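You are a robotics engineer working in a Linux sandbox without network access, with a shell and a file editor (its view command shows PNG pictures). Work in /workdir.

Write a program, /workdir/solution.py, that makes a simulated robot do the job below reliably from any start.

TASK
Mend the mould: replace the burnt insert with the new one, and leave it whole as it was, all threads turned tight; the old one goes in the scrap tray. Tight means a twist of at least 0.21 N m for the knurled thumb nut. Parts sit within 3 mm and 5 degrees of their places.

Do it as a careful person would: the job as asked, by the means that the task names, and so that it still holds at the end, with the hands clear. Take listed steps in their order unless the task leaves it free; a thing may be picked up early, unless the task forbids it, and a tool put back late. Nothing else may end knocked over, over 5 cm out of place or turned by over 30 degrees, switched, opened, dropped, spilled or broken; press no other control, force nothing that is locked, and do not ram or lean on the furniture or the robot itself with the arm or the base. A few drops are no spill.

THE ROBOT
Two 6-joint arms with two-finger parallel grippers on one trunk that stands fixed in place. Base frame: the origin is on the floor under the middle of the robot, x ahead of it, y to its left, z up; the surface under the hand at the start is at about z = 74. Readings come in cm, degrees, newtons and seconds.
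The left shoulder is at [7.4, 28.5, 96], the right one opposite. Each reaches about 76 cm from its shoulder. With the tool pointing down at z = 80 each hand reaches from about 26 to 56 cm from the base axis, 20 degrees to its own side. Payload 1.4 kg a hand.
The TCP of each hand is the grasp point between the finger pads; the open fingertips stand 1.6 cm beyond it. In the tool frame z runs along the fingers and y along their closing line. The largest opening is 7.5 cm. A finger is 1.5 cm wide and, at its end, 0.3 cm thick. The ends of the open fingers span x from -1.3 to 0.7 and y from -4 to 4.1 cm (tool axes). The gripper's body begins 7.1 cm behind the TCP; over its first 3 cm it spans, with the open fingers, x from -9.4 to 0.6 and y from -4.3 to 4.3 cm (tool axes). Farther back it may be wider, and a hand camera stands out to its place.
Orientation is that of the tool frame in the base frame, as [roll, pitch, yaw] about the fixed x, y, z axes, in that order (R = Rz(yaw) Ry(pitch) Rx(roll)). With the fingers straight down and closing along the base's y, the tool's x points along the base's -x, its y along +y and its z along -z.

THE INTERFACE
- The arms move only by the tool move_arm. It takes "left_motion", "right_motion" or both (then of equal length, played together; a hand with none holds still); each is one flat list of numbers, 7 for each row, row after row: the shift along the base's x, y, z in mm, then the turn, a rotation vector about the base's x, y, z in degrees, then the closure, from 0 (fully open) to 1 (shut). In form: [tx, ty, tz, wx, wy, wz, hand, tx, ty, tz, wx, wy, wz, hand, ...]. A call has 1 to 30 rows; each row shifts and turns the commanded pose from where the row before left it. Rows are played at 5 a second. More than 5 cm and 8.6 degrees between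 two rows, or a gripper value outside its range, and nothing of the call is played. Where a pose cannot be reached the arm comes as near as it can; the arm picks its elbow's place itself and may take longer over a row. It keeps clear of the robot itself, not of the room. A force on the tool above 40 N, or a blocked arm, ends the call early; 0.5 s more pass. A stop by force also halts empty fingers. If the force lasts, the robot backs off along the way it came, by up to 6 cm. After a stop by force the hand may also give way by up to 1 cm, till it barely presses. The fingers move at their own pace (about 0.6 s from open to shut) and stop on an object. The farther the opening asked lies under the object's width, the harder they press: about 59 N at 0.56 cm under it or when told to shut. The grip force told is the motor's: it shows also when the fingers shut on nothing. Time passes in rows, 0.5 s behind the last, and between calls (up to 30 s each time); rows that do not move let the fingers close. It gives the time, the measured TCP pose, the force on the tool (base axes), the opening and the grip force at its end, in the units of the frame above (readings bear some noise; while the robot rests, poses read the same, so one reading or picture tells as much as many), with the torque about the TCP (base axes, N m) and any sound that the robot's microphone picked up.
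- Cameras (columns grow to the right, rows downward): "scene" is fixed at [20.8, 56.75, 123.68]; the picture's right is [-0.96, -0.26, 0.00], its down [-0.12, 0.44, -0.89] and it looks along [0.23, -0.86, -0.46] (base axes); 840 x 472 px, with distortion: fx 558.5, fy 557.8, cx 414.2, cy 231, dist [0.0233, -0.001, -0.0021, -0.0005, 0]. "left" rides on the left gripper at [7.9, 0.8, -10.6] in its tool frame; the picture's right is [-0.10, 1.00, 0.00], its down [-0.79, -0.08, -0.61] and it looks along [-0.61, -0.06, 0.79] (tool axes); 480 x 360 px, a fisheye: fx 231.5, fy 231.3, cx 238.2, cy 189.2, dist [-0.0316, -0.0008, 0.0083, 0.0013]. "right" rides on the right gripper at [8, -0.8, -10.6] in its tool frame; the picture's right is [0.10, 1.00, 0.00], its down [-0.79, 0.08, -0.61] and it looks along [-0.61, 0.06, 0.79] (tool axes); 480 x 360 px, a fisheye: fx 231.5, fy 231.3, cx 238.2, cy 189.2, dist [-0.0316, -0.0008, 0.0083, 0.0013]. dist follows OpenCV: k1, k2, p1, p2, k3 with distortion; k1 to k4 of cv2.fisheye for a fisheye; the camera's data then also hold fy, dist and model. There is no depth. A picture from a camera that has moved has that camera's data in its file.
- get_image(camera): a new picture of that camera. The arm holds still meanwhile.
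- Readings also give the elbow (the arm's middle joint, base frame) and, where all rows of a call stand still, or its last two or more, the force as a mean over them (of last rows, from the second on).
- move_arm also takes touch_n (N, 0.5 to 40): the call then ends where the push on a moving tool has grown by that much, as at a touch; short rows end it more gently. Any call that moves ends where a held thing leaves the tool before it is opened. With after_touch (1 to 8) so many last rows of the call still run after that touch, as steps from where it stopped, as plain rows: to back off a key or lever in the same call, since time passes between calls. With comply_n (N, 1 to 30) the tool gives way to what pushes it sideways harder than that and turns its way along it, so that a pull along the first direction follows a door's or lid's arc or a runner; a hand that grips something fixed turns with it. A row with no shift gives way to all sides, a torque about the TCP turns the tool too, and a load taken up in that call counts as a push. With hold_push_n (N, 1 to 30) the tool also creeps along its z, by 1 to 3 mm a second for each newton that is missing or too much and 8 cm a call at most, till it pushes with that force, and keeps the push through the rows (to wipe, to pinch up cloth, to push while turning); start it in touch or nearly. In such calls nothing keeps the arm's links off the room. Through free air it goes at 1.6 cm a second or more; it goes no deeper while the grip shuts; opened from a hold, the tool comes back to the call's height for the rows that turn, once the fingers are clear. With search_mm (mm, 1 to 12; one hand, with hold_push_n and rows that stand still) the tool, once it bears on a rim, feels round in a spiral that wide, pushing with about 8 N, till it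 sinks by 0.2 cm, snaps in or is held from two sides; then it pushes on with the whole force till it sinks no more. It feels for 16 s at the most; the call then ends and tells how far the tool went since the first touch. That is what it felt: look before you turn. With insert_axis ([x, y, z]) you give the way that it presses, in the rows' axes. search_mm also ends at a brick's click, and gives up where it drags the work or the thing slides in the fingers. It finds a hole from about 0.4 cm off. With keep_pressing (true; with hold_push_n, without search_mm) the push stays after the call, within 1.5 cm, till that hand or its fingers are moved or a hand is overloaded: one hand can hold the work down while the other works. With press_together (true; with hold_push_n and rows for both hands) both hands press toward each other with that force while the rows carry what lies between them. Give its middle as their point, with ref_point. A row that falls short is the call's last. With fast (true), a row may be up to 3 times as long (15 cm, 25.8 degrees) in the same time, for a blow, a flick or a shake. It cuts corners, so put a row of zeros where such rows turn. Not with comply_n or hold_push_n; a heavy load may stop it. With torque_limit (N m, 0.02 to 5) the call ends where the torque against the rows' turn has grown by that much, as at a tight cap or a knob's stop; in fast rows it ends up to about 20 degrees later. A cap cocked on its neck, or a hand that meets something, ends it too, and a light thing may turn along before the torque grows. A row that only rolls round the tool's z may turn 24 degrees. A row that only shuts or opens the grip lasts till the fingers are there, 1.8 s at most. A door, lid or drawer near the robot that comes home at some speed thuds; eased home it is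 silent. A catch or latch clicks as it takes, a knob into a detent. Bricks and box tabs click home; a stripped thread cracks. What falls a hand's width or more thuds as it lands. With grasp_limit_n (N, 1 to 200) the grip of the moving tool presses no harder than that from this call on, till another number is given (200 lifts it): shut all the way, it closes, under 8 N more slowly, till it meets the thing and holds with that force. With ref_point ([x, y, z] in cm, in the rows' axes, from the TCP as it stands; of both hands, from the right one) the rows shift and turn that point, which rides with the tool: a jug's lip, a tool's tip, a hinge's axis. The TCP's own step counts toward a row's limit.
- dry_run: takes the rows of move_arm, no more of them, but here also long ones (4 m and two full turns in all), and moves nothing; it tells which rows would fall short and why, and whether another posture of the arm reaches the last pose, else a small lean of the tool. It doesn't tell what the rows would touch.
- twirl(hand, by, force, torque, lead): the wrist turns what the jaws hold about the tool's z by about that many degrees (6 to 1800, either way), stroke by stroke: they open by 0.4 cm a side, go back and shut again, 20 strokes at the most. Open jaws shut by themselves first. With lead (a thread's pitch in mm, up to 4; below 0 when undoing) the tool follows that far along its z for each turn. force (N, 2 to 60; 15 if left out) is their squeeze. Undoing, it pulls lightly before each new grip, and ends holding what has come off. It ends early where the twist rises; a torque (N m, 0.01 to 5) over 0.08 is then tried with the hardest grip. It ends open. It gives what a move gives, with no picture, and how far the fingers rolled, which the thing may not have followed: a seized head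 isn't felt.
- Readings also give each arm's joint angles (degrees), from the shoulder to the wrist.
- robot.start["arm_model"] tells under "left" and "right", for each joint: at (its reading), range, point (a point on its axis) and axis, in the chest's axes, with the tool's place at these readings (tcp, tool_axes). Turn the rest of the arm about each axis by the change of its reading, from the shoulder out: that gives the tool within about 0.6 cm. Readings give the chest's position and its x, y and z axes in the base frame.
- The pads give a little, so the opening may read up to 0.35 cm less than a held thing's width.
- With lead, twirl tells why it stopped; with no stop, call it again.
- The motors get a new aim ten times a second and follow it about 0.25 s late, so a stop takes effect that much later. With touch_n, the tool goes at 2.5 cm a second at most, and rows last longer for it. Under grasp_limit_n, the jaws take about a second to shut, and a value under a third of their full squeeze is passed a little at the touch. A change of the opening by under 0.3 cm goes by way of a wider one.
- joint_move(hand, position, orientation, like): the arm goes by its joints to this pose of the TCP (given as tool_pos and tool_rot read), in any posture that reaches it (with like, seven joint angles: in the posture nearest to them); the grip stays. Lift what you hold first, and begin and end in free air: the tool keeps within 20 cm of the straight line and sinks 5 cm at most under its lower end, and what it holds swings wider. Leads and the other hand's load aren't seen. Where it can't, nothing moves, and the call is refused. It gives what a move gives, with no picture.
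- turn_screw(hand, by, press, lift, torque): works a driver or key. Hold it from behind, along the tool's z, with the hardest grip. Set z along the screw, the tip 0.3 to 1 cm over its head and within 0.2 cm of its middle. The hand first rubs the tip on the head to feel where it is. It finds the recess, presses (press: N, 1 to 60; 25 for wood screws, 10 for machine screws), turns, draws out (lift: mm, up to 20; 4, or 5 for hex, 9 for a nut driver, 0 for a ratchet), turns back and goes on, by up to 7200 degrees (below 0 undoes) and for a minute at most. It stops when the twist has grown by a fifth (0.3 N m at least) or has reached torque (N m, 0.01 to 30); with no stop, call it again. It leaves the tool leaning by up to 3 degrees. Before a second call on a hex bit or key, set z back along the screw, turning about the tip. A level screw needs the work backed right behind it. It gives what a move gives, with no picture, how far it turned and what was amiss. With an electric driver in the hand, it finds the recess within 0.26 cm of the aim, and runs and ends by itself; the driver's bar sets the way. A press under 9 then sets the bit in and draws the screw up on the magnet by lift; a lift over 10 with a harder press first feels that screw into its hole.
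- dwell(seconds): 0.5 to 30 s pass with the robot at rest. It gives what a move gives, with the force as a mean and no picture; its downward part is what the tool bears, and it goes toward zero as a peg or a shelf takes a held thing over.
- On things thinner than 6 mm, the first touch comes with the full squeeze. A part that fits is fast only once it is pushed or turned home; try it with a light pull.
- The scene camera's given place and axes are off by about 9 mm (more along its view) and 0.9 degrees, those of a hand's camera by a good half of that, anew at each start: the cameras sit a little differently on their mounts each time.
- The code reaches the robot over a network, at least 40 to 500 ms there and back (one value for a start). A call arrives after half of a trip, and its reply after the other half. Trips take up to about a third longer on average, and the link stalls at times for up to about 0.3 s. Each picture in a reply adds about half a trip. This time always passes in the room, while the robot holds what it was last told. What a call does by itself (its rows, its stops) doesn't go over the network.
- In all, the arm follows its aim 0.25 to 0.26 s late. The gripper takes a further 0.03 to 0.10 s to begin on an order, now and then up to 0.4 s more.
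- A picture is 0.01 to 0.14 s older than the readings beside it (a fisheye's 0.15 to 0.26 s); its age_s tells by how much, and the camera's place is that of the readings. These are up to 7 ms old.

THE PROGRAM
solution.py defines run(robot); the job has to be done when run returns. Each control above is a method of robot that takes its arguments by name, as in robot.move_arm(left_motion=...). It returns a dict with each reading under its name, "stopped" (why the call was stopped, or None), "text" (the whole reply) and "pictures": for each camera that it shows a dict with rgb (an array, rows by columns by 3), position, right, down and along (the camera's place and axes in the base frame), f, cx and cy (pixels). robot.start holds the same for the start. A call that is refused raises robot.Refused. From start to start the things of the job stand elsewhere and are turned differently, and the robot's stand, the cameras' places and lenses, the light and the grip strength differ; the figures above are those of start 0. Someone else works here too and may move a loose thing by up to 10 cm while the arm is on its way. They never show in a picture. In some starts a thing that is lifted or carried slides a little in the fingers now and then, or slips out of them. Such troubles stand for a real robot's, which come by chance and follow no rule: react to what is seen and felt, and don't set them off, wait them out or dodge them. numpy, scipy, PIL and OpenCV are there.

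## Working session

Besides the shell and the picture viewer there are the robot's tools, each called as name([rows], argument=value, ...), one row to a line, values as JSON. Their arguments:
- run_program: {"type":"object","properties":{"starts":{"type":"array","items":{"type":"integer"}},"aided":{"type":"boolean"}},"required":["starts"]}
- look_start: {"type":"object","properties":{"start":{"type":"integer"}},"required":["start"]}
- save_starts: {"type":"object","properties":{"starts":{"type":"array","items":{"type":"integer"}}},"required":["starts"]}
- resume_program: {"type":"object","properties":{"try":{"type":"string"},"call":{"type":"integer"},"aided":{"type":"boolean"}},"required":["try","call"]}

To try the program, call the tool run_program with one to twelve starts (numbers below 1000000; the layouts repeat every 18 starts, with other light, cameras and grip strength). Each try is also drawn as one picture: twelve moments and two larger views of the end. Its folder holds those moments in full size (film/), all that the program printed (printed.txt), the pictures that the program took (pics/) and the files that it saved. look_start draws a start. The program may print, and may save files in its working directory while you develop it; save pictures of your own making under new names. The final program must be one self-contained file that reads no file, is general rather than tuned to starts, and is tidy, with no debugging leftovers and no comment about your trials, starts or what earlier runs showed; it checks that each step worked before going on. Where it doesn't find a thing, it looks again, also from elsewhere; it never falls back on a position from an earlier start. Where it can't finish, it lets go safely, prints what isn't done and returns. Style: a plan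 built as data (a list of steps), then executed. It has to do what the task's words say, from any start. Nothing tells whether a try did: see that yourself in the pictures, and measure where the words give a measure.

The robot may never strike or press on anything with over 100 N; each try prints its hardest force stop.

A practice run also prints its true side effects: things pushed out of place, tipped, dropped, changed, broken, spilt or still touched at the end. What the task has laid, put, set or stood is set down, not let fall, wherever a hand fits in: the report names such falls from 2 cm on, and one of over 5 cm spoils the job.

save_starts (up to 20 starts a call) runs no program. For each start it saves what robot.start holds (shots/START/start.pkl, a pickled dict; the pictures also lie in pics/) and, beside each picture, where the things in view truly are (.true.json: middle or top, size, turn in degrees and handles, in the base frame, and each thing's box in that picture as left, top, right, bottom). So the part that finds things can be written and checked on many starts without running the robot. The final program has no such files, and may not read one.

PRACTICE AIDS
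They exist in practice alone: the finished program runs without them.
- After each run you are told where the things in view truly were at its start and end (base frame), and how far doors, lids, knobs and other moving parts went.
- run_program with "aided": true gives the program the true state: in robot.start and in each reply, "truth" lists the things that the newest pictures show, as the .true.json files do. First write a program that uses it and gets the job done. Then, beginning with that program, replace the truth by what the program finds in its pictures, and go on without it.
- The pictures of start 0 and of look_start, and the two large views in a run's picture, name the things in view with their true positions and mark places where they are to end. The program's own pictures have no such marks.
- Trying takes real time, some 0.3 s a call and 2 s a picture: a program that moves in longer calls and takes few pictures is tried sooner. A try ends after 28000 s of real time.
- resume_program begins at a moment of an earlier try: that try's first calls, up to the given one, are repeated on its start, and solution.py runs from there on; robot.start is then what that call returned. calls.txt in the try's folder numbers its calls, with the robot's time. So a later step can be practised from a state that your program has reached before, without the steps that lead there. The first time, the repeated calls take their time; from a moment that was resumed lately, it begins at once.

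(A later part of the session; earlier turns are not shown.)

View /tmp/h.png

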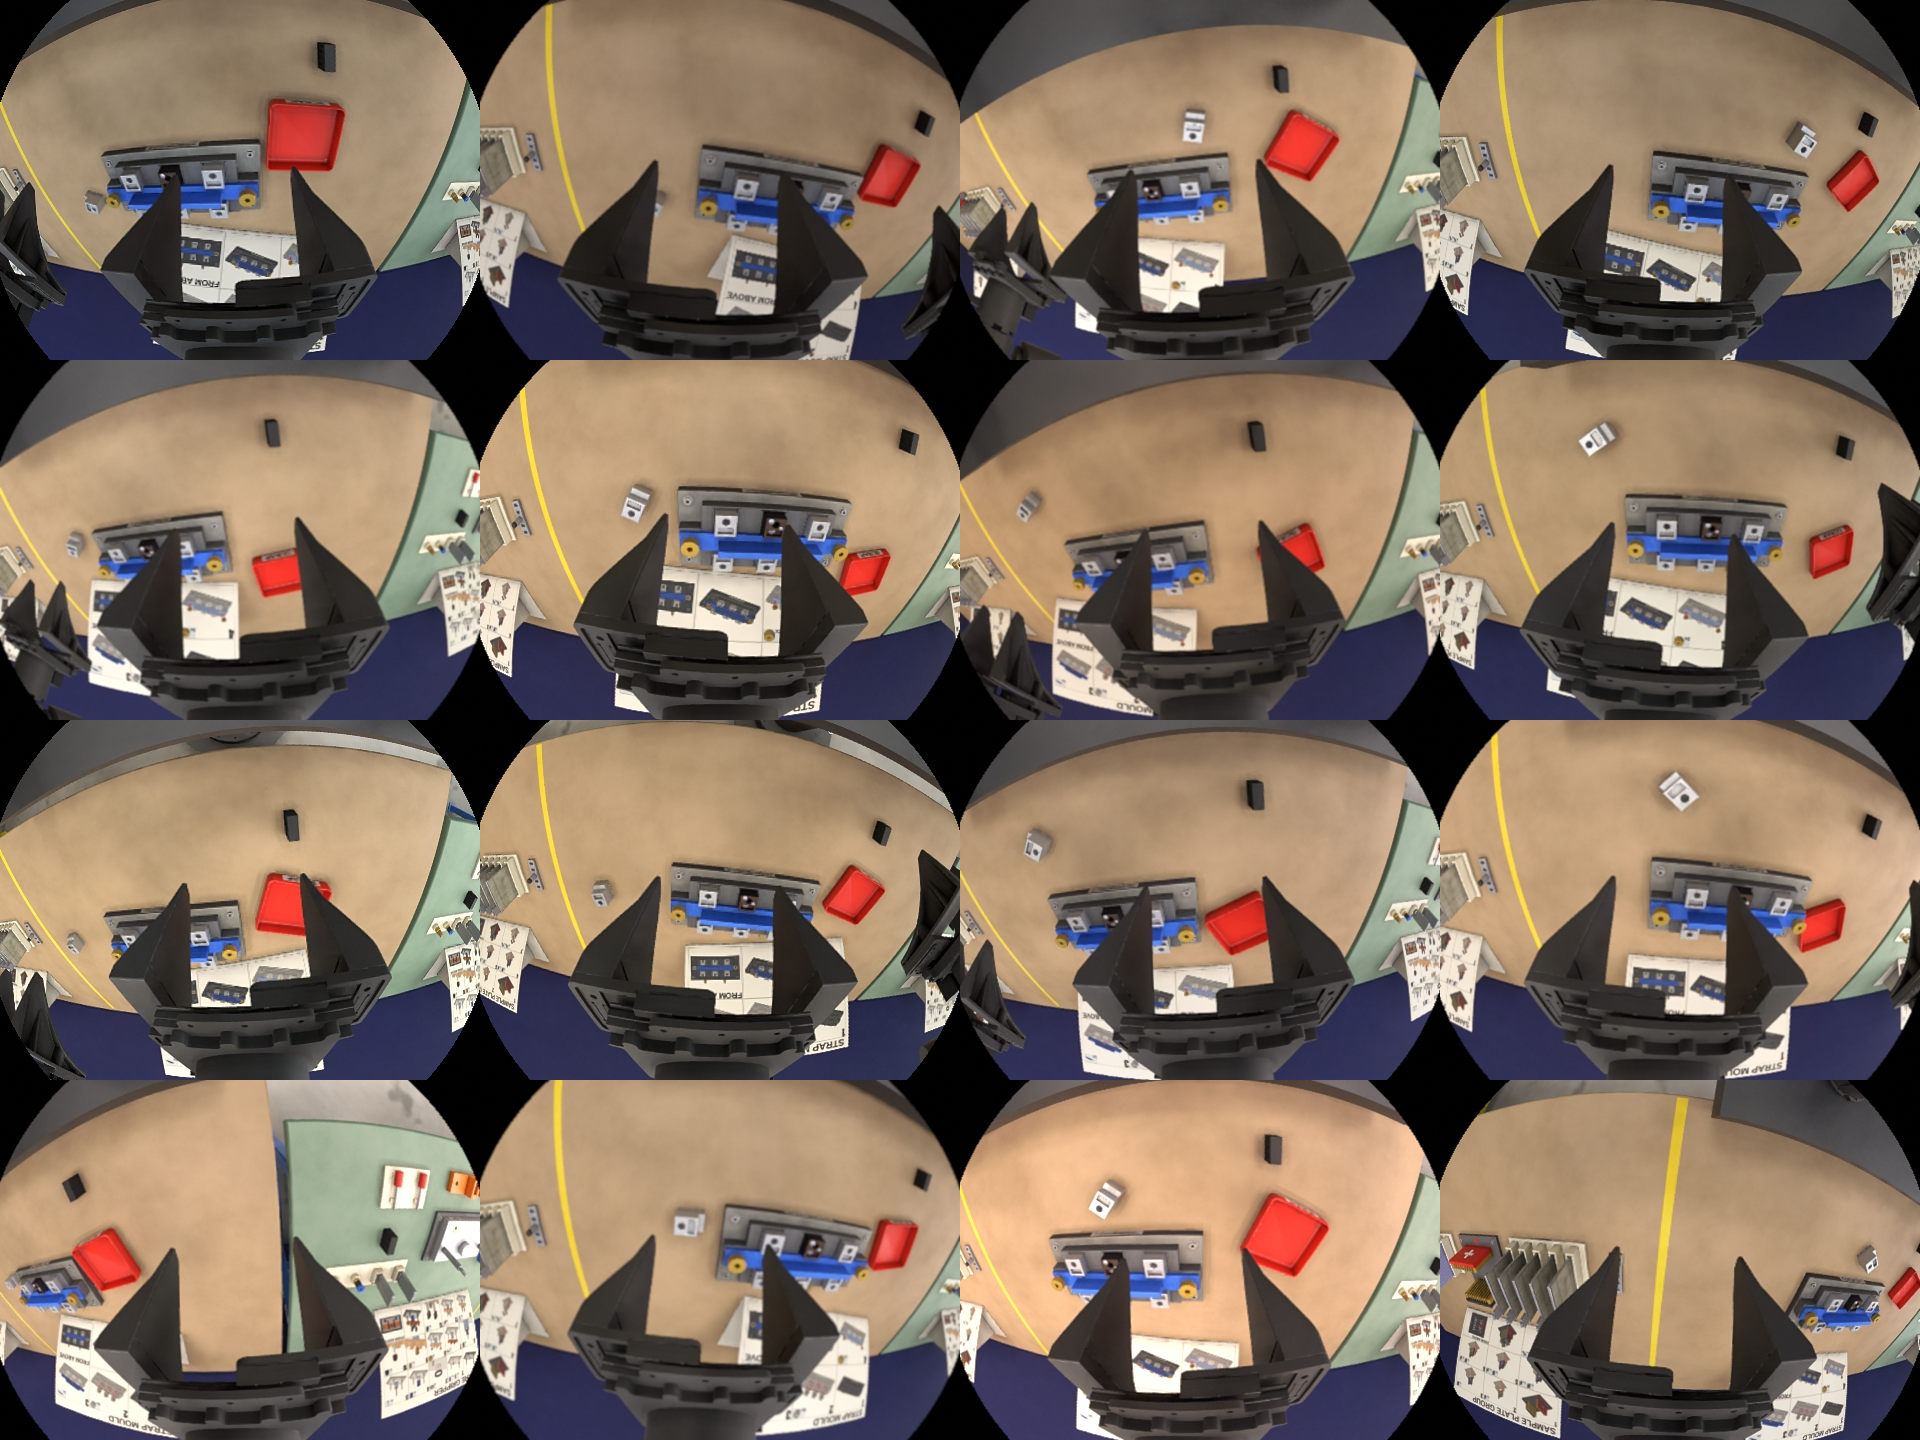

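```bash
mkdir -p /workdir/dev; cd /workdir; cat > dev/lib0.py <<'EOF'
import numpy as np, pickle, time
from scipy.spatial.transform import Rotation as Rot
def rpy(r): return Rot.from_euler('xyz', r, degrees=True).as_matrix()
def rv(v): return Rot.from_rotvec(v, degrees=True).as_matrix()
def tov(R): return Rot.from_matrix(R).as_rotvec(degrees=True)
DOWN=np.diag([-1.,1,-1])
def down(yaw=0,pitch=0): return rv([0,0,yaw])@rv([0,pitch,0])@DOWN
class Bot:
    def __init__(s,robot):
        s.r=robot; s.last=robot.start; s.log=[]; s.grip={'left':0.,'right':0.}
    def pose(s,h): return np.array(s.last[h+'_tool_pos']), rpy(s.last[h+'_tool_rot'])
    def call(s,name,**k):
        t=time.time()
        o=getattr(s.r,name)(**k)
        if 'left_tool_pos' in o: s.last=o
        s.log.append((name,k,o))
        return o
    def rel(s,h,d,w=(0,0,0),grip=None,step=3.0,astep=7,n=None,**k):
        d=np.array(d,float); w=np.array(w,float)
        if grip is not None: s.grip[h]=grip
        if n is None: n=max(1,int(np.ceil(max(np.linalg.norm(d)/step,np.linalg.norm(w)/astep))))
        o=None
        while n>0:
            m=min(n,30)
            row=list(d*10/n)+list(w/n)+[s.grip[h]]
            o=s.call('move_arm',**{h+'_motion':[float(x) for x in row*m]},**k)
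            d=d*(n-m)/n; w=w*(n-m)/n; n-=m
            if o['stopped']: print('STOP',o['stopped']); break
        return o
    def goto(s,h,p,R=None,it=1,**k):
        for i in range(it):
            p0,R0=s.pose(h)
            o=s.rel(h,np.array(p)-p0,tov(R@R0.T) if R is not None else (0,0,0),**k)
        return o
    def show(s,h,tag=''):
        o=s.last
        print(tag,'t',o['time_s'],o[h+'_tool_pos'],o[h+'_tool_rot'],'F',o[h+'_contact_force'],'T',o[h+'_wrist_torque'],'w',o[h+'_width'],o[h+'_grip_force'],'q',o[h+'_joint angles'],o.get('stopped'))
    def pic(s,c): return s.call('get_image',camera=c)
    def save(s,f='log.pkl'): pickle.dump((s.r.start,s.log),open(f,'wb'))
EOF
cat > solution.py <<'EOF'
import sys, os
sys.path.insert(0,'/workdir/dev')
from lib0 import *
def run(robot):
    print(os.getcwd(), [a for a in dir(robot) if not a.startswith('_')])
    b=Bot(robot)
    h='right'
    o=b.rel('left',[0,20,0]); print(o.keys()); print(o['text']); print(o['pictures'].keys())
    o=b.pic('right'); print(o.keys()); print(o['text']); print(o.get('truth'))
    for g in (0.25,0.5,0.75,1.0,0.0):
        b.rel(h,[0,0,0],grip=g); b.show(h,'g'); b.pic(h)
    for p,R in [((40,-17,92),down()),((44,-17,88),down()),((44,-17,85),down()),((44,-29.8,86),down()),((47.5,-29.8,85),down()),((39.8,-40.1,84),down()),((39.8,-40.1,84),down(-45)),((39.8,-40.1,84),down(45)),((40,-40,90),down(90)),((47.5,-29.8,88),down(90)),((47.5,-17,88),down(90)),((45,-17,90),down(0)),((47.5,-4.2,86),down(0))]:
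        b.goto(h,p,R); b.show(h,str(p)); b.goto(h,p,R); b.show(h,'   '); b.pic(h)
    b.save()
EOF
```

```text
(no output)
```

run_program(starts=[0], aided=true)

```text
start 0: the program ran to its end; ended at 43 s after 51 calls; force stops 0; side effects: none; picture: runs/002_start0/film.png
truly, at the start (base frame, cm): insert middle [44.4, -9.5, 78.0], turned -90.0 degrees; insert middle [39.8, -40.1, 76.0], turned 35.0 degrees; insert middle [44.4, -24.5, 78.0], turned -90.0 degrees; insert middle [50.6, -9.5, 78.0], turned 90.0 degrees; insert middle [50.6, -17.0, 78.0], turned 90.0 degrees; insert middle [50.6, -24.5, 78.0], turned 90.0 degrees; clamp bar middle [47.5, -17.0, 80.3], turned -90.0 degrees; knurled thumb nut middle [47.5, -4.2, 80.1], turned -90.0 degrees; knurled thumb nut middle [47.5, -29.8, 80.1], turned -90.0 degrees; burnt insert middle [44.4, -17.0, 78.0], turned -90.0 degrees; mould scrap top [39.9, 7.4, 74.4], turned -72.0 degrees; jaw pad middle [25.5, 8.0, 75.7], turned -87.0 degrees; scrap tray middle [39.9, 7.4, 75.5], turned -72.0 degrees
truly, at the end (base frame, cm): insert middle [44.4, -9.5, 78.0], turned -90.0 degrees; insert middle [39.8, -40.1, 76.0], turned 35.0 degrees; insert middle [44.4, -24.5, 78.0], turned -90.0 degrees; insert middle [50.6, -9.5, 78.0], turned 90.0 degrees; insert middle [50.6, -17.0, 78.0], turned 90.0 degrees; insert middle [50.6, -24.5, 78.0], turned 90.0 degrees; clamp bar middle [47.5, -17.0, 80.3], turned -90.0 degrees; knurled thumb nut middle [47.5, -4.2, 80.1], turned -90.0 degrees; knurled thumb nut middle [47.5, -29.8, 80.1], turned -90.0 degrees; burnt insert middle [44.4, -17.0, 78.0], turned -90.0 degrees; mould scrap top [39.9, 7.4, 74.4], turned -72.0 degrees; scrap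 tray middle [39.9, 7.4, 75.5], turned -72.0 degrees; leaflet middle [70.6, -13.6, 87.3], turned -94.0 degrees; jaw pad middle [25.5, 8.0, 75.7], turned -87.0 degrees
8 0.1 q [-15.2, 34.0, 0.0, 94.5, 52.4, 90.1, -14.8] None
    t 21.2 [39.7, -40.17, 83.96] [-179.9, -0.2, -180.0] F [0.9, 0.4, -0.8] T [-0.03, -0.01, 0.0] w 7.48 0.0 q [-14.9, 33.1, 0.0, 94.4, 52.6, 90.1, -14.8] None
(39.8, -40.1, 84) t 23.3 [40.0, -39.92, 84.15] [-179.8, 0.2, 135.8] F [-0.4, 0.2, -0.8] T [0.01, 0.02, 0.04] w 7.48 0.2 q [-19.2, 32.5, 0.0, 94.7, 52.6, 90.3, 25.0] None
    t 24.1 [39.87, -40.23, 84.09] [-180.0, 0.1, 134.6] F [0.9, -0.3, 0.0] T [-0.02, 0.0, 0.05] w 7.48 0.1 q [-19.9, 32.5, 0.0, 95.0, 52.5, 90.0, 25.6] None
(39.8, -40.1, 84) t 27.5 [39.51, -40.3, 83.99] [179.4, 0.1, -135.7] F [2.7, -0.3, -0.5] T [-0.01, 0.01, -0.02] w 7.48 0.0 q [-11.3, 29.1, 0.0, 100.5, 50.7, 89.6, -55.6] None
    t 28.3 [39.78, -39.95, 83.99] [179.9, 0.0, -134.8] F [0.5, -0.4, 0.6] T [0.01, 0.03, 0.04] w 7.48 0.0 q [-10.5, 29.2, 0.0, 100.5, 50.4, 89.9, -55.8] None
(40, -40, 90) t 30.4 [40.34, -40.13, 89.9] [-179.4, -0.1, -89.9] F [2.6, 0.6, -0.4] T [0.02, 0.03, -0.05] w 7.48 0.0 q [-9.5, 18.5, 0.0, 101.6, 59.3, 90.0, -99.5] None
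    t 31.2 [39.79, -40.11, 89.97] [179.6, 0.2, -90.0] F [1.5, 0.5, -0.3] T [-0.04, -0.04, -0.04] w 7.48 0.1 q [-9.6, 18.2, 0.0, 101.8, 60.4, 89.9, -99.7] None
(47.5, -29.8, 88) t 32.9 [47.73, -29.48, 88.3] [-179.3, 0.4, -89.8] F [-1.3, -1.0, 0.4] T [0.03, 0.01, -0.02] w 7.48 0.1 q [6.6, 34.7, 0.0, 81.4, 63.2, 89.6, -83.6] None
    t 33.7 [47.53, -29.7, 88.05] [-179.8, -0.1, -89.9] F [-2.4, -0.6, -0.8] T [0.02, 0.0, -0.01] w 7.48 0.0 q [6.5, 34.9, 0.0, 81.6, 63.3, 90.1, -83.6] None
(47.5, -17, 88) t 35.4 [47.42, -17.01, 88.23] [180.0, 0.3, -89.9] F [-3.1, -1.1, -0.2] T [0.03, 0.01, 0.02] w 7.48 0.1 q [22.7, 42.5, 0.0, 68.5, 68.9, 89.8, -67.4] None
    t 36.2 [47.4, -17.09, 87.93] [179.4, 0.0, -90.1] F [-0.5, -0.7, -0.5] T [0.01, -0.01, 0.01] w 7.48 0.1 q [22.6, 43.3, 0.0, 67.8, 69.4, 89.8, -67.3] None
(45, -17, 90) t 39.5 [44.96, -17.04, 89.46] [-179.7, -0.7, -179.6] F [2.9, 0.9, 0.4] T [-0.01, 0.04, 0.04] w 7.48 0.1 q [16.7, 44.2, 0.0, 62.9, 73.6, 90.1, 16.4] None
    t 40.3 [44.97, -17.0, 89.86] [-180.0, -0.4, 179.8] F [-0.1, -0.3, 0.4] T [-0.03, -0.04, 0.01] w 7.48 0.1 q [16.6, 43.8, 0.0, 62.8, 73.9, 89.9, 16.8] None
(47.5, -4.2, 86) t 42.0 [47.42, -5.8, 86.94] [179.1, 1.0, 179.4] F [-1.2, -0.3, -0.4] T [0.03, -0.02, 0.01] w 7.48 0.0 q [27.7, 68.8, 0.0, 22.4, 87.5, 89.7, 28.3] None
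    t 42.8 [47.11, -5.7, 86.39] [179.6, 0.4, 179.5] F [1.1, -0.1, -0.9] T [0.03, 0.02, 0.03] w 7.48 0.1 q [28.0, 68.6, 0.0, 24.2, 86.7, 89.9, 28.5] None
```

```bash
cd /workdir; ls runs/002_start0 runs/002_start0/pics | head -80; cut -c1-900 runs/002_start0/printed.txt | head -75; head -5 runs/002_start0/calls.txt
```

```text
runs/002_start0:
calls.txt
film
film.png
log.pkl
pics
printed.txt
solution.py

runs/002_start0/pics:
000_left.json
000_left.png
000_right.json
000_right.png
000_scene.json
000_scene.png
002_right.json
002_right.png
004_right.json
004_right.png
006_right.json
006_right.png
009_right.json
009_right.png
011_right.json
011_right.png
013_right.json
013_right.png
017_right.json
017_right.png
020_right.json
020_right.png
023_right.json
023_right.png
027_right.json
027_right.png
030_right.json
030_right.png
034_right.json
034_right.png
037_right.json
037_right.png
041_right.json
041_right.png
044_right.json
044_right.png
048_right.json
048_right.png
051_right.json
051_right.png
055_right.json
055_right.png
058_right.json
058_right.png
/workdir/runs/002_start0 ['Refused', 'start']
dict_keys(['stopped', 'text', 'time_s', 'left_tool_pos', 'left_tool_rot', 'left_contact_force', 'left_wrist_torque', 'left_width', 'left_grip_force', 'left_joint angles', 'left_elbow', 'right_tool_pos', 'right_tool_rot', 'right_contact_force', 'right_wrist_torque', 'right_width', 'right_grip_force', 'right_joint angles', 'right_elbow', "left joints allow a turn about the tool's z of", 'chest position', 'chest axes', 'truth', 'pictures'])
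time_s: 2.0
left_tool_pos: [27.26, 22.31, 98.06]
left_tool_rot: [179.4, 0.5, 179.9]
left_contact_force: [-0.9, -0.5, 0.6]
left_wrist_torque: [0.04, -0.04, 0.01]
left_width: 7.5
left_grip_force: 0.1
left_joint angles: [17.1, -1.3, 0.0, 105.6, 75.3, 90.7, 17.0]
left_elbow: [7.34, 29.63, 122.5]
right_tool_pos: [29.86, -25.82, 100.13]
right_tool_rot: [179.6, 0.1, 179.8]
right_contact_force: [0.1, 0.4, -0.2]
right_wrist_torque: [0.02, -0.04, 0.0]
right_width: 7.51
right_grip_force: 0.0
right_joint angles: [8.2, 2.9, 0.0, 96.7, 80.2, 89.7, 8.3]
right_elbow: [9.57, -29.68, 122.42]
left joints allow a turn about the tool's z of: [140.0, -100.0]
chest position: [-0.02, -0.01, 95.98]
chest axes: [[1.0, 0.0, 0.0], [0.0, 1.0, 0.0], [0.0, 0.0, 1.0]]
dict_keys([])
dict_keys(['stopped', 'text', 'taken', 'truth', 'pictures'])
taken
[{'name': 'insert', 'centre': [44.4, -9.5, 78.0], 'size': [3.2, 4.6, 4.0], 'yaw': -90.0, 'tilt': 0, 'foot_top_z': [76.0, 80.0]}, {'name': 'insert', 'centre': [39.8, -40.1, 76.0], 'size': [3.2, 4.6, 4.0], 'yaw': 35.0, 'tilt': 0, 'foot_top_z': [74.0, 78.0]}, {'name': 'insert', 'centre': [44.4, -24.5, 78.0], 'size': [3.2, 4.6, 4.0], 'yaw': -90.0, 'tilt': 0, 'foot_top_z': [76.0, 80.0]}, {'name': 'insert', 'centre': [50.6, -9.5, 78.0], 'size': [3.2, 4.6, 4.0], 'yaw': 90.0, 'tilt': 0, 'foot_top_z': [76.0, 80.0]}, {'name': 'insert', 'centre': [50.6, -17.0, 78.0], 'size': [3.2, 4.6, 4.0], 'yaw': 90.0, 'tilt': 0, 'foot_top_z': [76.0, 80.0]}, {'name': 'insert', 'centre': [50.6, -24.5, 78.0], 'size': [3.2, 4.6, 4.0], 'yaw': 90.0, 'tilt': 0, 'foot_top_z': [76.0, 80.0]}, {'name': 'clamp bar', 'centre': [47.5, -17.0, 80.3], 'size': [29.2, 3.3, 4.0], 'yaw': -90.0, 'tilt': 0, 'foot_top_z': [78.3, 82.3]}
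g t 3.3 [29.86, -25.82, 100.13] [179.6, 0.1, 179.8] F [0.5, -0.2, 0.8] T [-0.04, 0.0, -0.04] w 5.58 0.1 q [8.2, 2.9, 0.0, 96.7, 80.2, 89.7, 8.3] None
g t 4.4 [29.86, -25.83, 100.13] [179.6, 0.1, 179.8] F [-0.5, 0.6, 0.0] T [-0.04, 0.01, 0.01] w 3.82 0.2 q [8.2, 2.9, 0.0, 96.7, 80.2, 89.7, 8.3] None
g t 5.5 [29.86, -25.83, 100.13] [179.6, 0.1, 179.8] F [0.0, 0.2, -0.1] T [-0.01, 0.0, -0.01] w 1.89 0.0 q [8.2, 2.9, 0.0, 96.7, 80.2, 89.7, 8.3] None
g t 6.6 [29.86, -25.83, 100.13] [179.6, 0.1, 179.8] F [0.2, 0.3, -0.5] T [0.01, -0.02, 0.02] w 0.0 45.7 q [8.2, 2.9, 0.0, 96.7, 80.2, 89.7, 8.3] None
g t 7.9 [29.86, -25.83, 100.13] [179.6, 0.1, 179.8] F [-0.3, 0.1, -0.9] T [0.02, -0.01, 0.03] w 7.48 0.1 q [8.2, 2.9, 0.0, 96.7, 80.2, 89.7, 8.3] None
(40, -17, 92) t 9.8 [40.01, -17.03, 92.11] [179.8, 0.0, 179.9] F [-1.4, -1.0, -0.5] T [0.03, 0.02, 0.04] w 7.48 0.2 q [18.5, 30.6, 0.0, 79.1, 70.3, 89.8, 18.7] None
    t 10.6 [40.03, -16.99, 92.09] [-180.0, 0.2, -179.8] F [-0.1, 0.2, -0.1] T [0.01, 0.01, -0.01] w 7.48 0.1 q [18.7, 30.5, 0.0, 79.2, 70.1, 90.0, 18.5] None
(44, -17, 88) t 11.7 [43.76, -16.85, 87.73] [-179.9, -0.5, 179.9] F [-1.9, -0.1, 0.5] T [-0.04, 0.06, 0.0] w 7.48 0.0 q [17.3, 41.4, 0.0, 71.6, 67.4, 90.0, 17.4] None
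    t 12.5 [44.18, -16.96, 87.96] [-180.0, 0.0, 179.9] F [-1.9, -0.4, -0.6] T [0.0, 0.0, -0.01] w 7.48 0.1 q [17.0, 41.7, 0.0, 70.6, 67.7, 90.0, 17.2] None
(44, -17, 85) t 13.4 [44.13, -16.88, 85.32] [-179.8, 0.8, -179.9] F [2.8, 0.5, 0.5] T [0.01, 0.03, -0.03] w 7.48 0.1 q [17.3, 42.3, 0.0, 75.6, 61.5, 90.4, 17.2] None
    t 14.2 [43.98, -17.11, 84.87] [-180.0, -0.2, 179.9] F [-0.6, -1.2, -0.5] T [-0.01, 0.01, 0.01] w 7.48 0.0 q [16.9, 42.9, 0.0, 75.7, 61.6, 90.0, 17.0] None
(44, -29.8, 86) t 15.9 [43.95, -29.89, 85.73] [-179.7, -0.6, 179.8] F [-1.6, 0.8, -1.6] T [-0.02, -0.03, -0.01] w 7.48 0.0 q [0.2, 38.4, 0.0, 81.5, 60.7, 90.3, 0.4] None
    t 16.7 [43.83, -29.76, 85.99] [179.9, -0.1, -179.7] F [0.7, 0.6, 1.2] T [-0.04, 0.0, -0.02] w 7.48 0.1 q [0.3, 37.4, 0.0, 82.4, 60.3, 89.9, 0.0] None
(47.5, -29.8, 85) t 17.8 [47.59, -29.79, 85.39] [179.9, 0.7, -179.8] F [-3.2, -0.1, -0.6] T [-0.05, -0.04, -0.03] w 7.48 0.2 q [0.3, 46.0, 0.0, 69.0, 64.4, 89.9, 0.0] None
    t 18.7 [47.6, -29.63, 85.14] [179.9, 0.1, -180.0] F [-0.4, -0.1, -0.7] T [0.0, -0.01, 0.02] w 7.48 0.2 q [0.4, 46.7, 0.0, 68.4, 64.8, 89.9, 0.5] None
(39.8, -40.1, 84) t 20.4 [39.56, -40.32, 83.4] [179.9, -0.8, 179.6] F [3.3, 0.3, -0.2] T [-0.01, 0.07, -0.05] w 7.48 0.1 q [-15.2, 34.0, 0.0, 94.5, 52.4, 90.1, -14.8] None
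    t 21.2 [39.7, -40.17, 83.96] [-179.9, -0.2, -180.0] F [0.9, 0.4, -0.8] T [-0.03, -0.01, 0.0] w 7.48 0.0 q [-14.9, 33.1, 0.0, 94.4, 52.6, 90.1, -14.8] None
(39.8, -40.1, 84) t 23.3 [40.0, -39.92, 84.15] [-179.8, 0.2, 135.8] F [-0.4, 0.2, -0.8] T [0.01, 0.02, 0.04] w 7.48 0.2 q [-19.2, 32.5, 0.0, 94.7, 52.6, 90.3, 25.0] None
    t 24.1 [39.87, -40.23, 84.09] [-180.0, 0.1, 134.6] F [0.9, -0.3, 0.0] T [-0.02, 0.0, 0.05] w 7.48 0.1 q [-19.9, 32.5, 0.0, 95.0, 52.5, 90.0, 25.6] None
(39.8, -40.1, 84) t 27.5 [39.51, -40.3, 83.99] [179.4, 0.1, -135.7] F [2.7, -0.3, -0.5] T [-0.01, 0.01, -0.02] w 7.48 0.0 q [-11.3, 29.1, 0.0, 100.5, 50.7, 89.6, -55.6] None
    t 28.3 [39.78, -39.95, 83.99] [179.9, 0.0, -134.8] F [0.5, -0.4, 0.6] T [0.01, 0.03, 0.04] w 7.48 0.0 q [-10.5, 29.2, 0.0, 100.5, 50.4, 89.9, -55.8] None
(40, -40, 90) t 30.4 [40.34, -40.13, 89.9] [-179.4, -0.1, -89.9] F [2.6, 0.6, -0.4] T [0.02, 0.03, -0.05] w 7.48 0.0 q [-9.5, 18.5, 0.0, 101.6, 59.3, 90.0, -99.5] None
    t 31.2 [39.79, -40.11, 89.97] [179.6, 0.2, -90.0] F [1.5, 0.5, -0.3] T [-0.04, -0.04, -0.04] w 7.48 0.1 q [-9.6, 18.2, 0.0, 101.8, 60.4, 89.9, -99.7] None
(47.5, -29.8, 88) t 32.9 [47.73, -29.48, 88.3] [-179.3, 0.4, -89.8] F [-1.3, -1.0, 0.4] T [0.03, 0.01, -0.02] w 7.48 0.1 q [6.6, 34.7, 0.0, 81.4, 63.2, 89.6, -83.6] None
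    t 33.7 [47.53, -29.7, 88.05] [-179.8, -0.1, -89.9] F [-2.4, -0.6, -0.8] T [0.02, 0.0, -0.01] w 7.48 0.0 q [6.5, 34.9, 0.0, 81.6, 63.3, 90.1, -83.6] None
(47.5, -17, 88) t 35.4 [47.42, -17.01, 88.23] [180.0, 0.3, -89.9] F [-3.1, -1.1, -0.2] T [0.03, 0.01, 0.02] w 7.48 0.1 q [22.7, 42.5, 0.0, 68.5, 68.9, 89.8, -67.4] None
    t 36.2 [47.4, -17.09, 87.93] [179.4, 0.0, -90.1] F [-0.5, -0.7, -0.5] T [0.01, -0.01, 0.01] w 7.48 0.1 q [22.6, 43.3, 0.0, 67.8, 69.4, 89.8, -67.3] None
(45, -17, 90) t 39.5 [44.96, -17.04, 89.46] [-179.7, -0.7, -179.6] F [2.9, 0.9, 0.4] T [-0.01, 0.04, 0.04] w 7.48 0.1 q [16.7, 44.2, 0.0, 62.9, 73.6, 90.1, 16.4] None
    t 40.3 [44.97, -17.0, 89.86] [-180.0, -0.4, 179.8] F [-0.1, -0.3, 0.4] T [-0.03, -0.04, 0.01] w 7.48 0.1 q [16.6, 43.8, 0.0, 62.8, 73.9, 89.9, 16.8] None
(47.5, -4.2, 86) t 42.0 [47.42, -5.8, 86.94] [179.1, 1.0, 179.4] F [-1.2, -0.3, -0.4] T [0.03, -0.02, 0.01] w 7.48 0.0 q [27.7, 68.8, 0.0, 22.4, 87.5, 89.7, 28.3] None
    t 42.8 [47.11, -5.7, 86.39] [179.6, 0.4, 179.5] F [1.1, -0.1, -0.9] T [0.03, 0.02, 0.03] w 7.48 0.1 q [28.0, 68.6, 0.0, 24.2, 86.7, 89.9, 28.5] None
1 2.0 s move_arm
2 2.1 s get_image
3 3.3 s move_arm
4 3.4 s get_image
5 4.4 s move_arm
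```

```bash
cd /workdir; cat > dev/sheet.py <<'EOF'
import sys,pickle
from PIL import Image, ImageDraw
def pics(run):
    st,log=pickle.load(open(f'/workdir/runs/{run}/log.pkl','rb'))
    out=[]; last=st
    for name,k,o in log:
        if 'left_tool_pos' in o: last=o
        if name=='get_image': out.append((k['camera'],o['pictures'][k['camera']],last,o))
    return out
def sheet(ims,f,cols=3,sc=1.0,labels=None):
    w=int(max(i.shape[1] for i in ims)*sc); h=int(max(i.shape[0] for i in ims)*sc)
    im=Image.new('RGB',(w*cols,h*((len(ims)+cols-1)//cols)))
    for i,a in enumerate(ims):
        t=Image.fromarray(a).resize((int(a.shape[1]*sc),int(a.shape[0]*sc)),Image.LANCZOS)
        ImageDraw.Draw(t).text((3,3),str(labels[i] if labels else i),fill=(255,255,0))
        im.paste(t,((i%cols)*w,(i//cols)*h))
    im.save(f)
if __name__=='__main__':
    P=pics(sys.argv[1]); idx=eval(sys.argv[2]) if len(sys.argv)>2 else range(len(P))
    idx=list(idx)
    sheet([P[i][1]['rgb'] for i in idx],'/tmp/s.png',int(sys.argv[3]) if len(sys.argv)>3 else 4,float(sys.argv[4]) if len(sys.argv)>4 else 1,idx)
EOF
python3 dev/sheet.py 002_start0 "range(3,19)" 4 1
```

```text
(no output)
```

View /tmp/s.png

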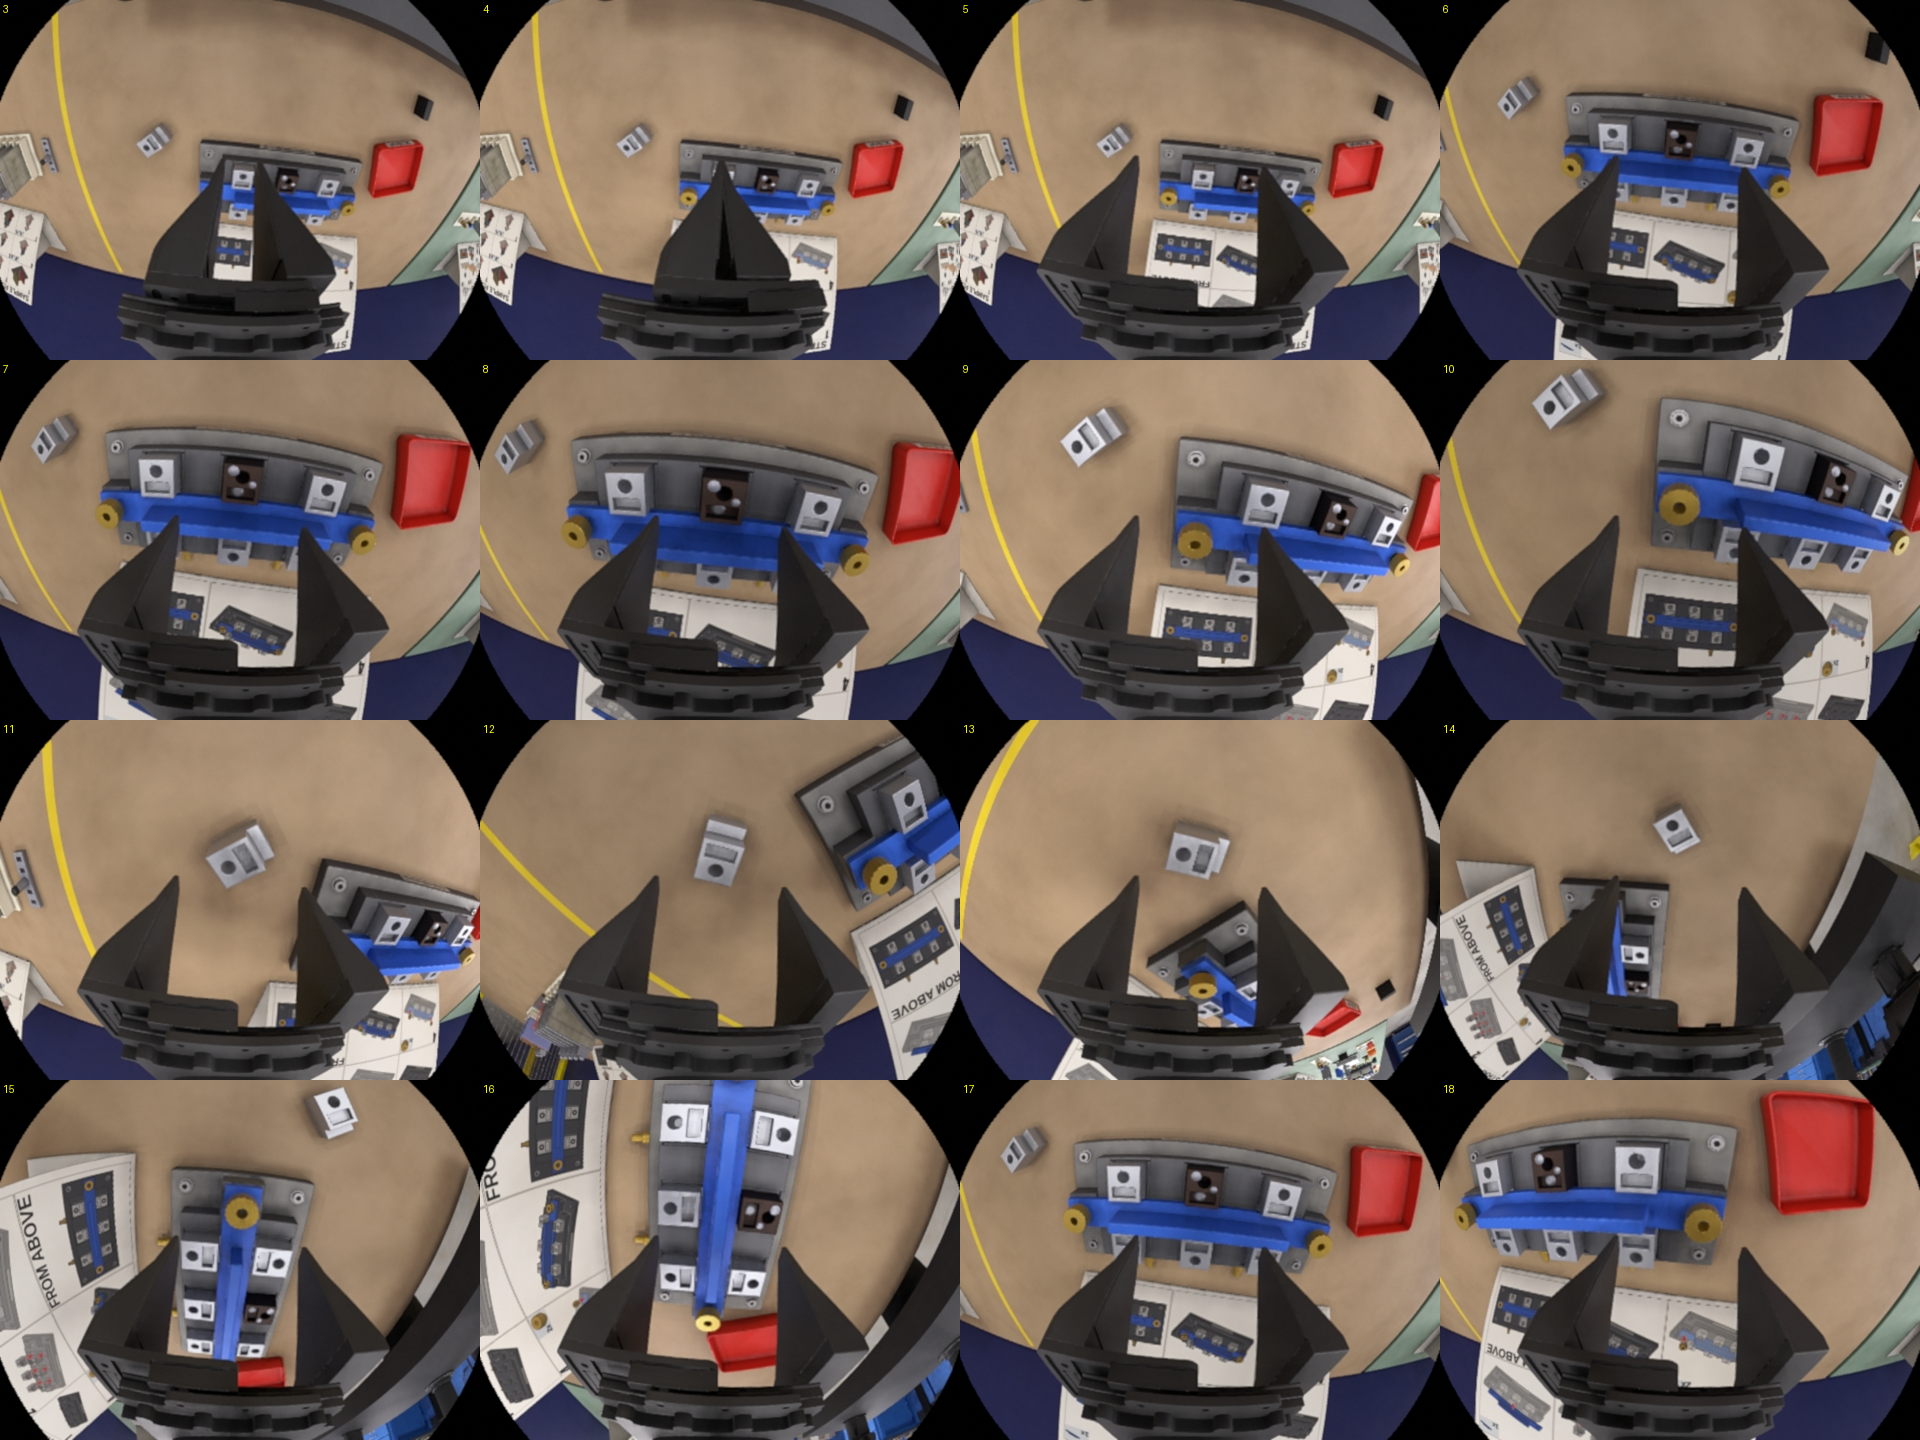

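```bash
cd /workdir; python3 -c "
import sys; sys.path.insert(0,'dev')
from sheet import *
P=pics('002_start0')
ims=[P[10][1]['rgb'][30:220,200:450],P[15][1]['rgb'][70:260,120:370],P[16][1]['rgb'][0:190,120:370],P[12][1]['rgb'][20:210,200:450]]
sheet(ims,'/tmp/s.png',2,3.8)
"
```

```text
(no output)
```

View /tmp/s.png

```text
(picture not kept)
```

```bash
cd /workdir; cat > dev/kin.py <<'EOF'
import numpy as np, pickle
from lib0 import *
class Kin:
    def __init__(s,st,h):
        m=st['arm_model'][h]; k=[i for i in range(7) if np.linalg.norm(m['axis'][i])>.5]
        s.k=k; C=np.array(st['chest axes']).T; c=np.array(st['chest position'])
        s.q0=np.array(m['at'])[k]; s.lim=np.array(m['range'])[k]
        s.pt=np.array(m['point'])[k]@C.T+c; s.ax=np.array(m['axis'])[k]@C.T; s.ax/=np.linalg.norm(s.ax,axis=1)[:,None]
        s.p0=C@np.array(m['tcp'])+c; s.R0=C@np.array(m['tool_axes']).T
    def fk(s,q):
        R=np.eye(3); t=np.zeros(3); A=[];P=[]
        for a,p,d in zip(s.ax,s.pt,q-s.q0):
            A.append(R@a); P.append(R@p+t)
            Q=rv(a*d); t=t+R@(p-Q@p); R=R@Q
        p=R@s.p0+t; A=np.array(A); P=np.array(P)
        J=np.vstack([np.cross(A,p-P).T*np.pi/180,A.T])
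        return p,R@s.R0,J
    def ik(s,p,R,q):
        q=np.array(q,float)
        for i in range(60):
            p1,R1,J=s.fk(q); e=np.r_[p-p1,tov(R@R1.T)]
            W=np.array([1,1,1,.3,.3,.3])
            if np.abs(e*W).max()<.005: return q,True
            J=J*W[:,None]; d=np.linalg.solve(J.T@J+1e-4*np.eye(6),J.T@(e*W))
            q=np.clip(q+d*min(1,15/np.abs(d).max()),s.lim[:,0],s.lim[:,1])
        return q,False
if __name__=='__main__':
    st,log=pickle.load(open('/workdir/runs/002_start0/log.pkl','rb'))
    K={h:Kin(st,h) for h in('left','right')}
    for n,k,o in log[::5]:
        if 'right_tool_pos' in o:
            p,R,J=K['right'].fk(np.array(o['right_joint angles'])[K['right'].k]); print((p-o['right_tool_pos']).round(2),tov(R@rpy(o['right_tool_rot']).T).round(2))
    for mx,my in[(47.5,-17),(47.5,-12),(47.5,-7),(47.5,-2),(52.5,-17)]:
        print('mould',mx,my)
        for nm,p in[('nutL',(mx,my+12.8,81.3)),('nutL+',(mx,my+12.8,85)),('nutR',(mx,my-12.8,81.3)),('bar',(mx,my,81.5)),('bar+',(mx,my,86)),('ins',(mx-3.8,my,79.5)),('ins+',(mx-3.8,my,84))]:
            s=''
            for h in K:
                ok=[]
                for y in range(-180,180,10):
                    az=np.degrees(np.arctan2(p[1]-K[h].pt[0][1],p[0]-6)); sg=1 if h=='right' else -1
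                    q,o=K[h].ik(np.array(p),down(y),[sg*az,45,70,60,90,np.clip(sg*((az-y+180)%360-180),-117,117)])
                    s+= ('#' if q[2]>20 and q[3]<85 else '+') if o else ('|' if y==0 else '.')
                s+='   '
            print('%6s'%nm,s)
EOF
cd dev; python3 kin.py
```

```text
[-0.02 -0.03  0.01] [-0.07 -0.06  0.07]
[-0.02 -0.02  0.01] [-0.07 -0.06  0.07]
[ 0.01 -0.03  0.01] [-0.02 -0.12 -0.03]
[-0.04 -0.04 -0.05] [ 0.   -0.   -0.13]
[ 0.01 -0.08  0.01] [-0.07 -0.09 -0.03]
[-0.02 -0.03 -0.  ] [ 0.02 -0.02 -0.03]
[ 0.01 -0.02  0.  ] [ 0.01 -0.06 -0.13]
mould 47.5 -17
  nutL ..##..............|......##.........   .........##########......#########..   
 nutL+ ..#...............|.......+.........   .........#######+.|........#######..   
  nutR ..................|.................   ......#########################.....   
   bar ..................|.................   ........#########################...   
  bar+ ..................|.................   ........#########################...   
   ins ..................|.................   ........#########################...   
  ins+ ..................|.................   ........#########################...   
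mould 47.5 -12
  nutL ...#####+.........|..+#####.........   ..........####....|...........####..   
 nutL+ ...####...........|....####.........   ..........###.....|............###..   
  nutR ..................|.................   .......#########################....   
   bar ..................|.................   .........########################...   
  bar+ ..................|.................   .........########################...   
   ins ..................|.................   .........########################...   
  ins+ ..................|.................   .........########################...   
mould 47.5 -7
  nutL ...#########################........   ..........+.......|.................   
 nutL+ ...#########......+#########........   ..................|.................   
  nutR ..................|.................   ........########################....   
   bar ..................|.................   .........#########################..   
  bar+ ..................|.................   .........#########+.....+#########..   
   ins ..###.............|....###..........   .........#########################..   
  ins+ ..##..............|.....##..........   .........#########################..   
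mould 47.5 -2
  nutL ....########################........   ..................|.................   
 nutL+ ....########################........   ..................|.................   
  nutR ..................|.................   ........#########################...   
   bar ...###............|.....###.........   ..........######..|........+######..   
  bar+ ...#..............|......##.........   ..........####+...|..........+####..   
   ins ..#########.......#########.........   ..........########################..   
  ins+ ..#######.........|.#######.........   ..........########################..   
mould 52.5 -17
  nutL ..................|.................   .........###......|............###..   
 nutL+ ..................|.................   .........#........|.............+#..   
  nutR ..................|.................   ......#########################.....   
   bar ..................|.................   ........###########++###########....   
  bar+ ..................|.................   ........#######+..|......#######....   
   ins ..................|.................   ........########################....   
  ins+ ..................|.................   ........########################....   
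```

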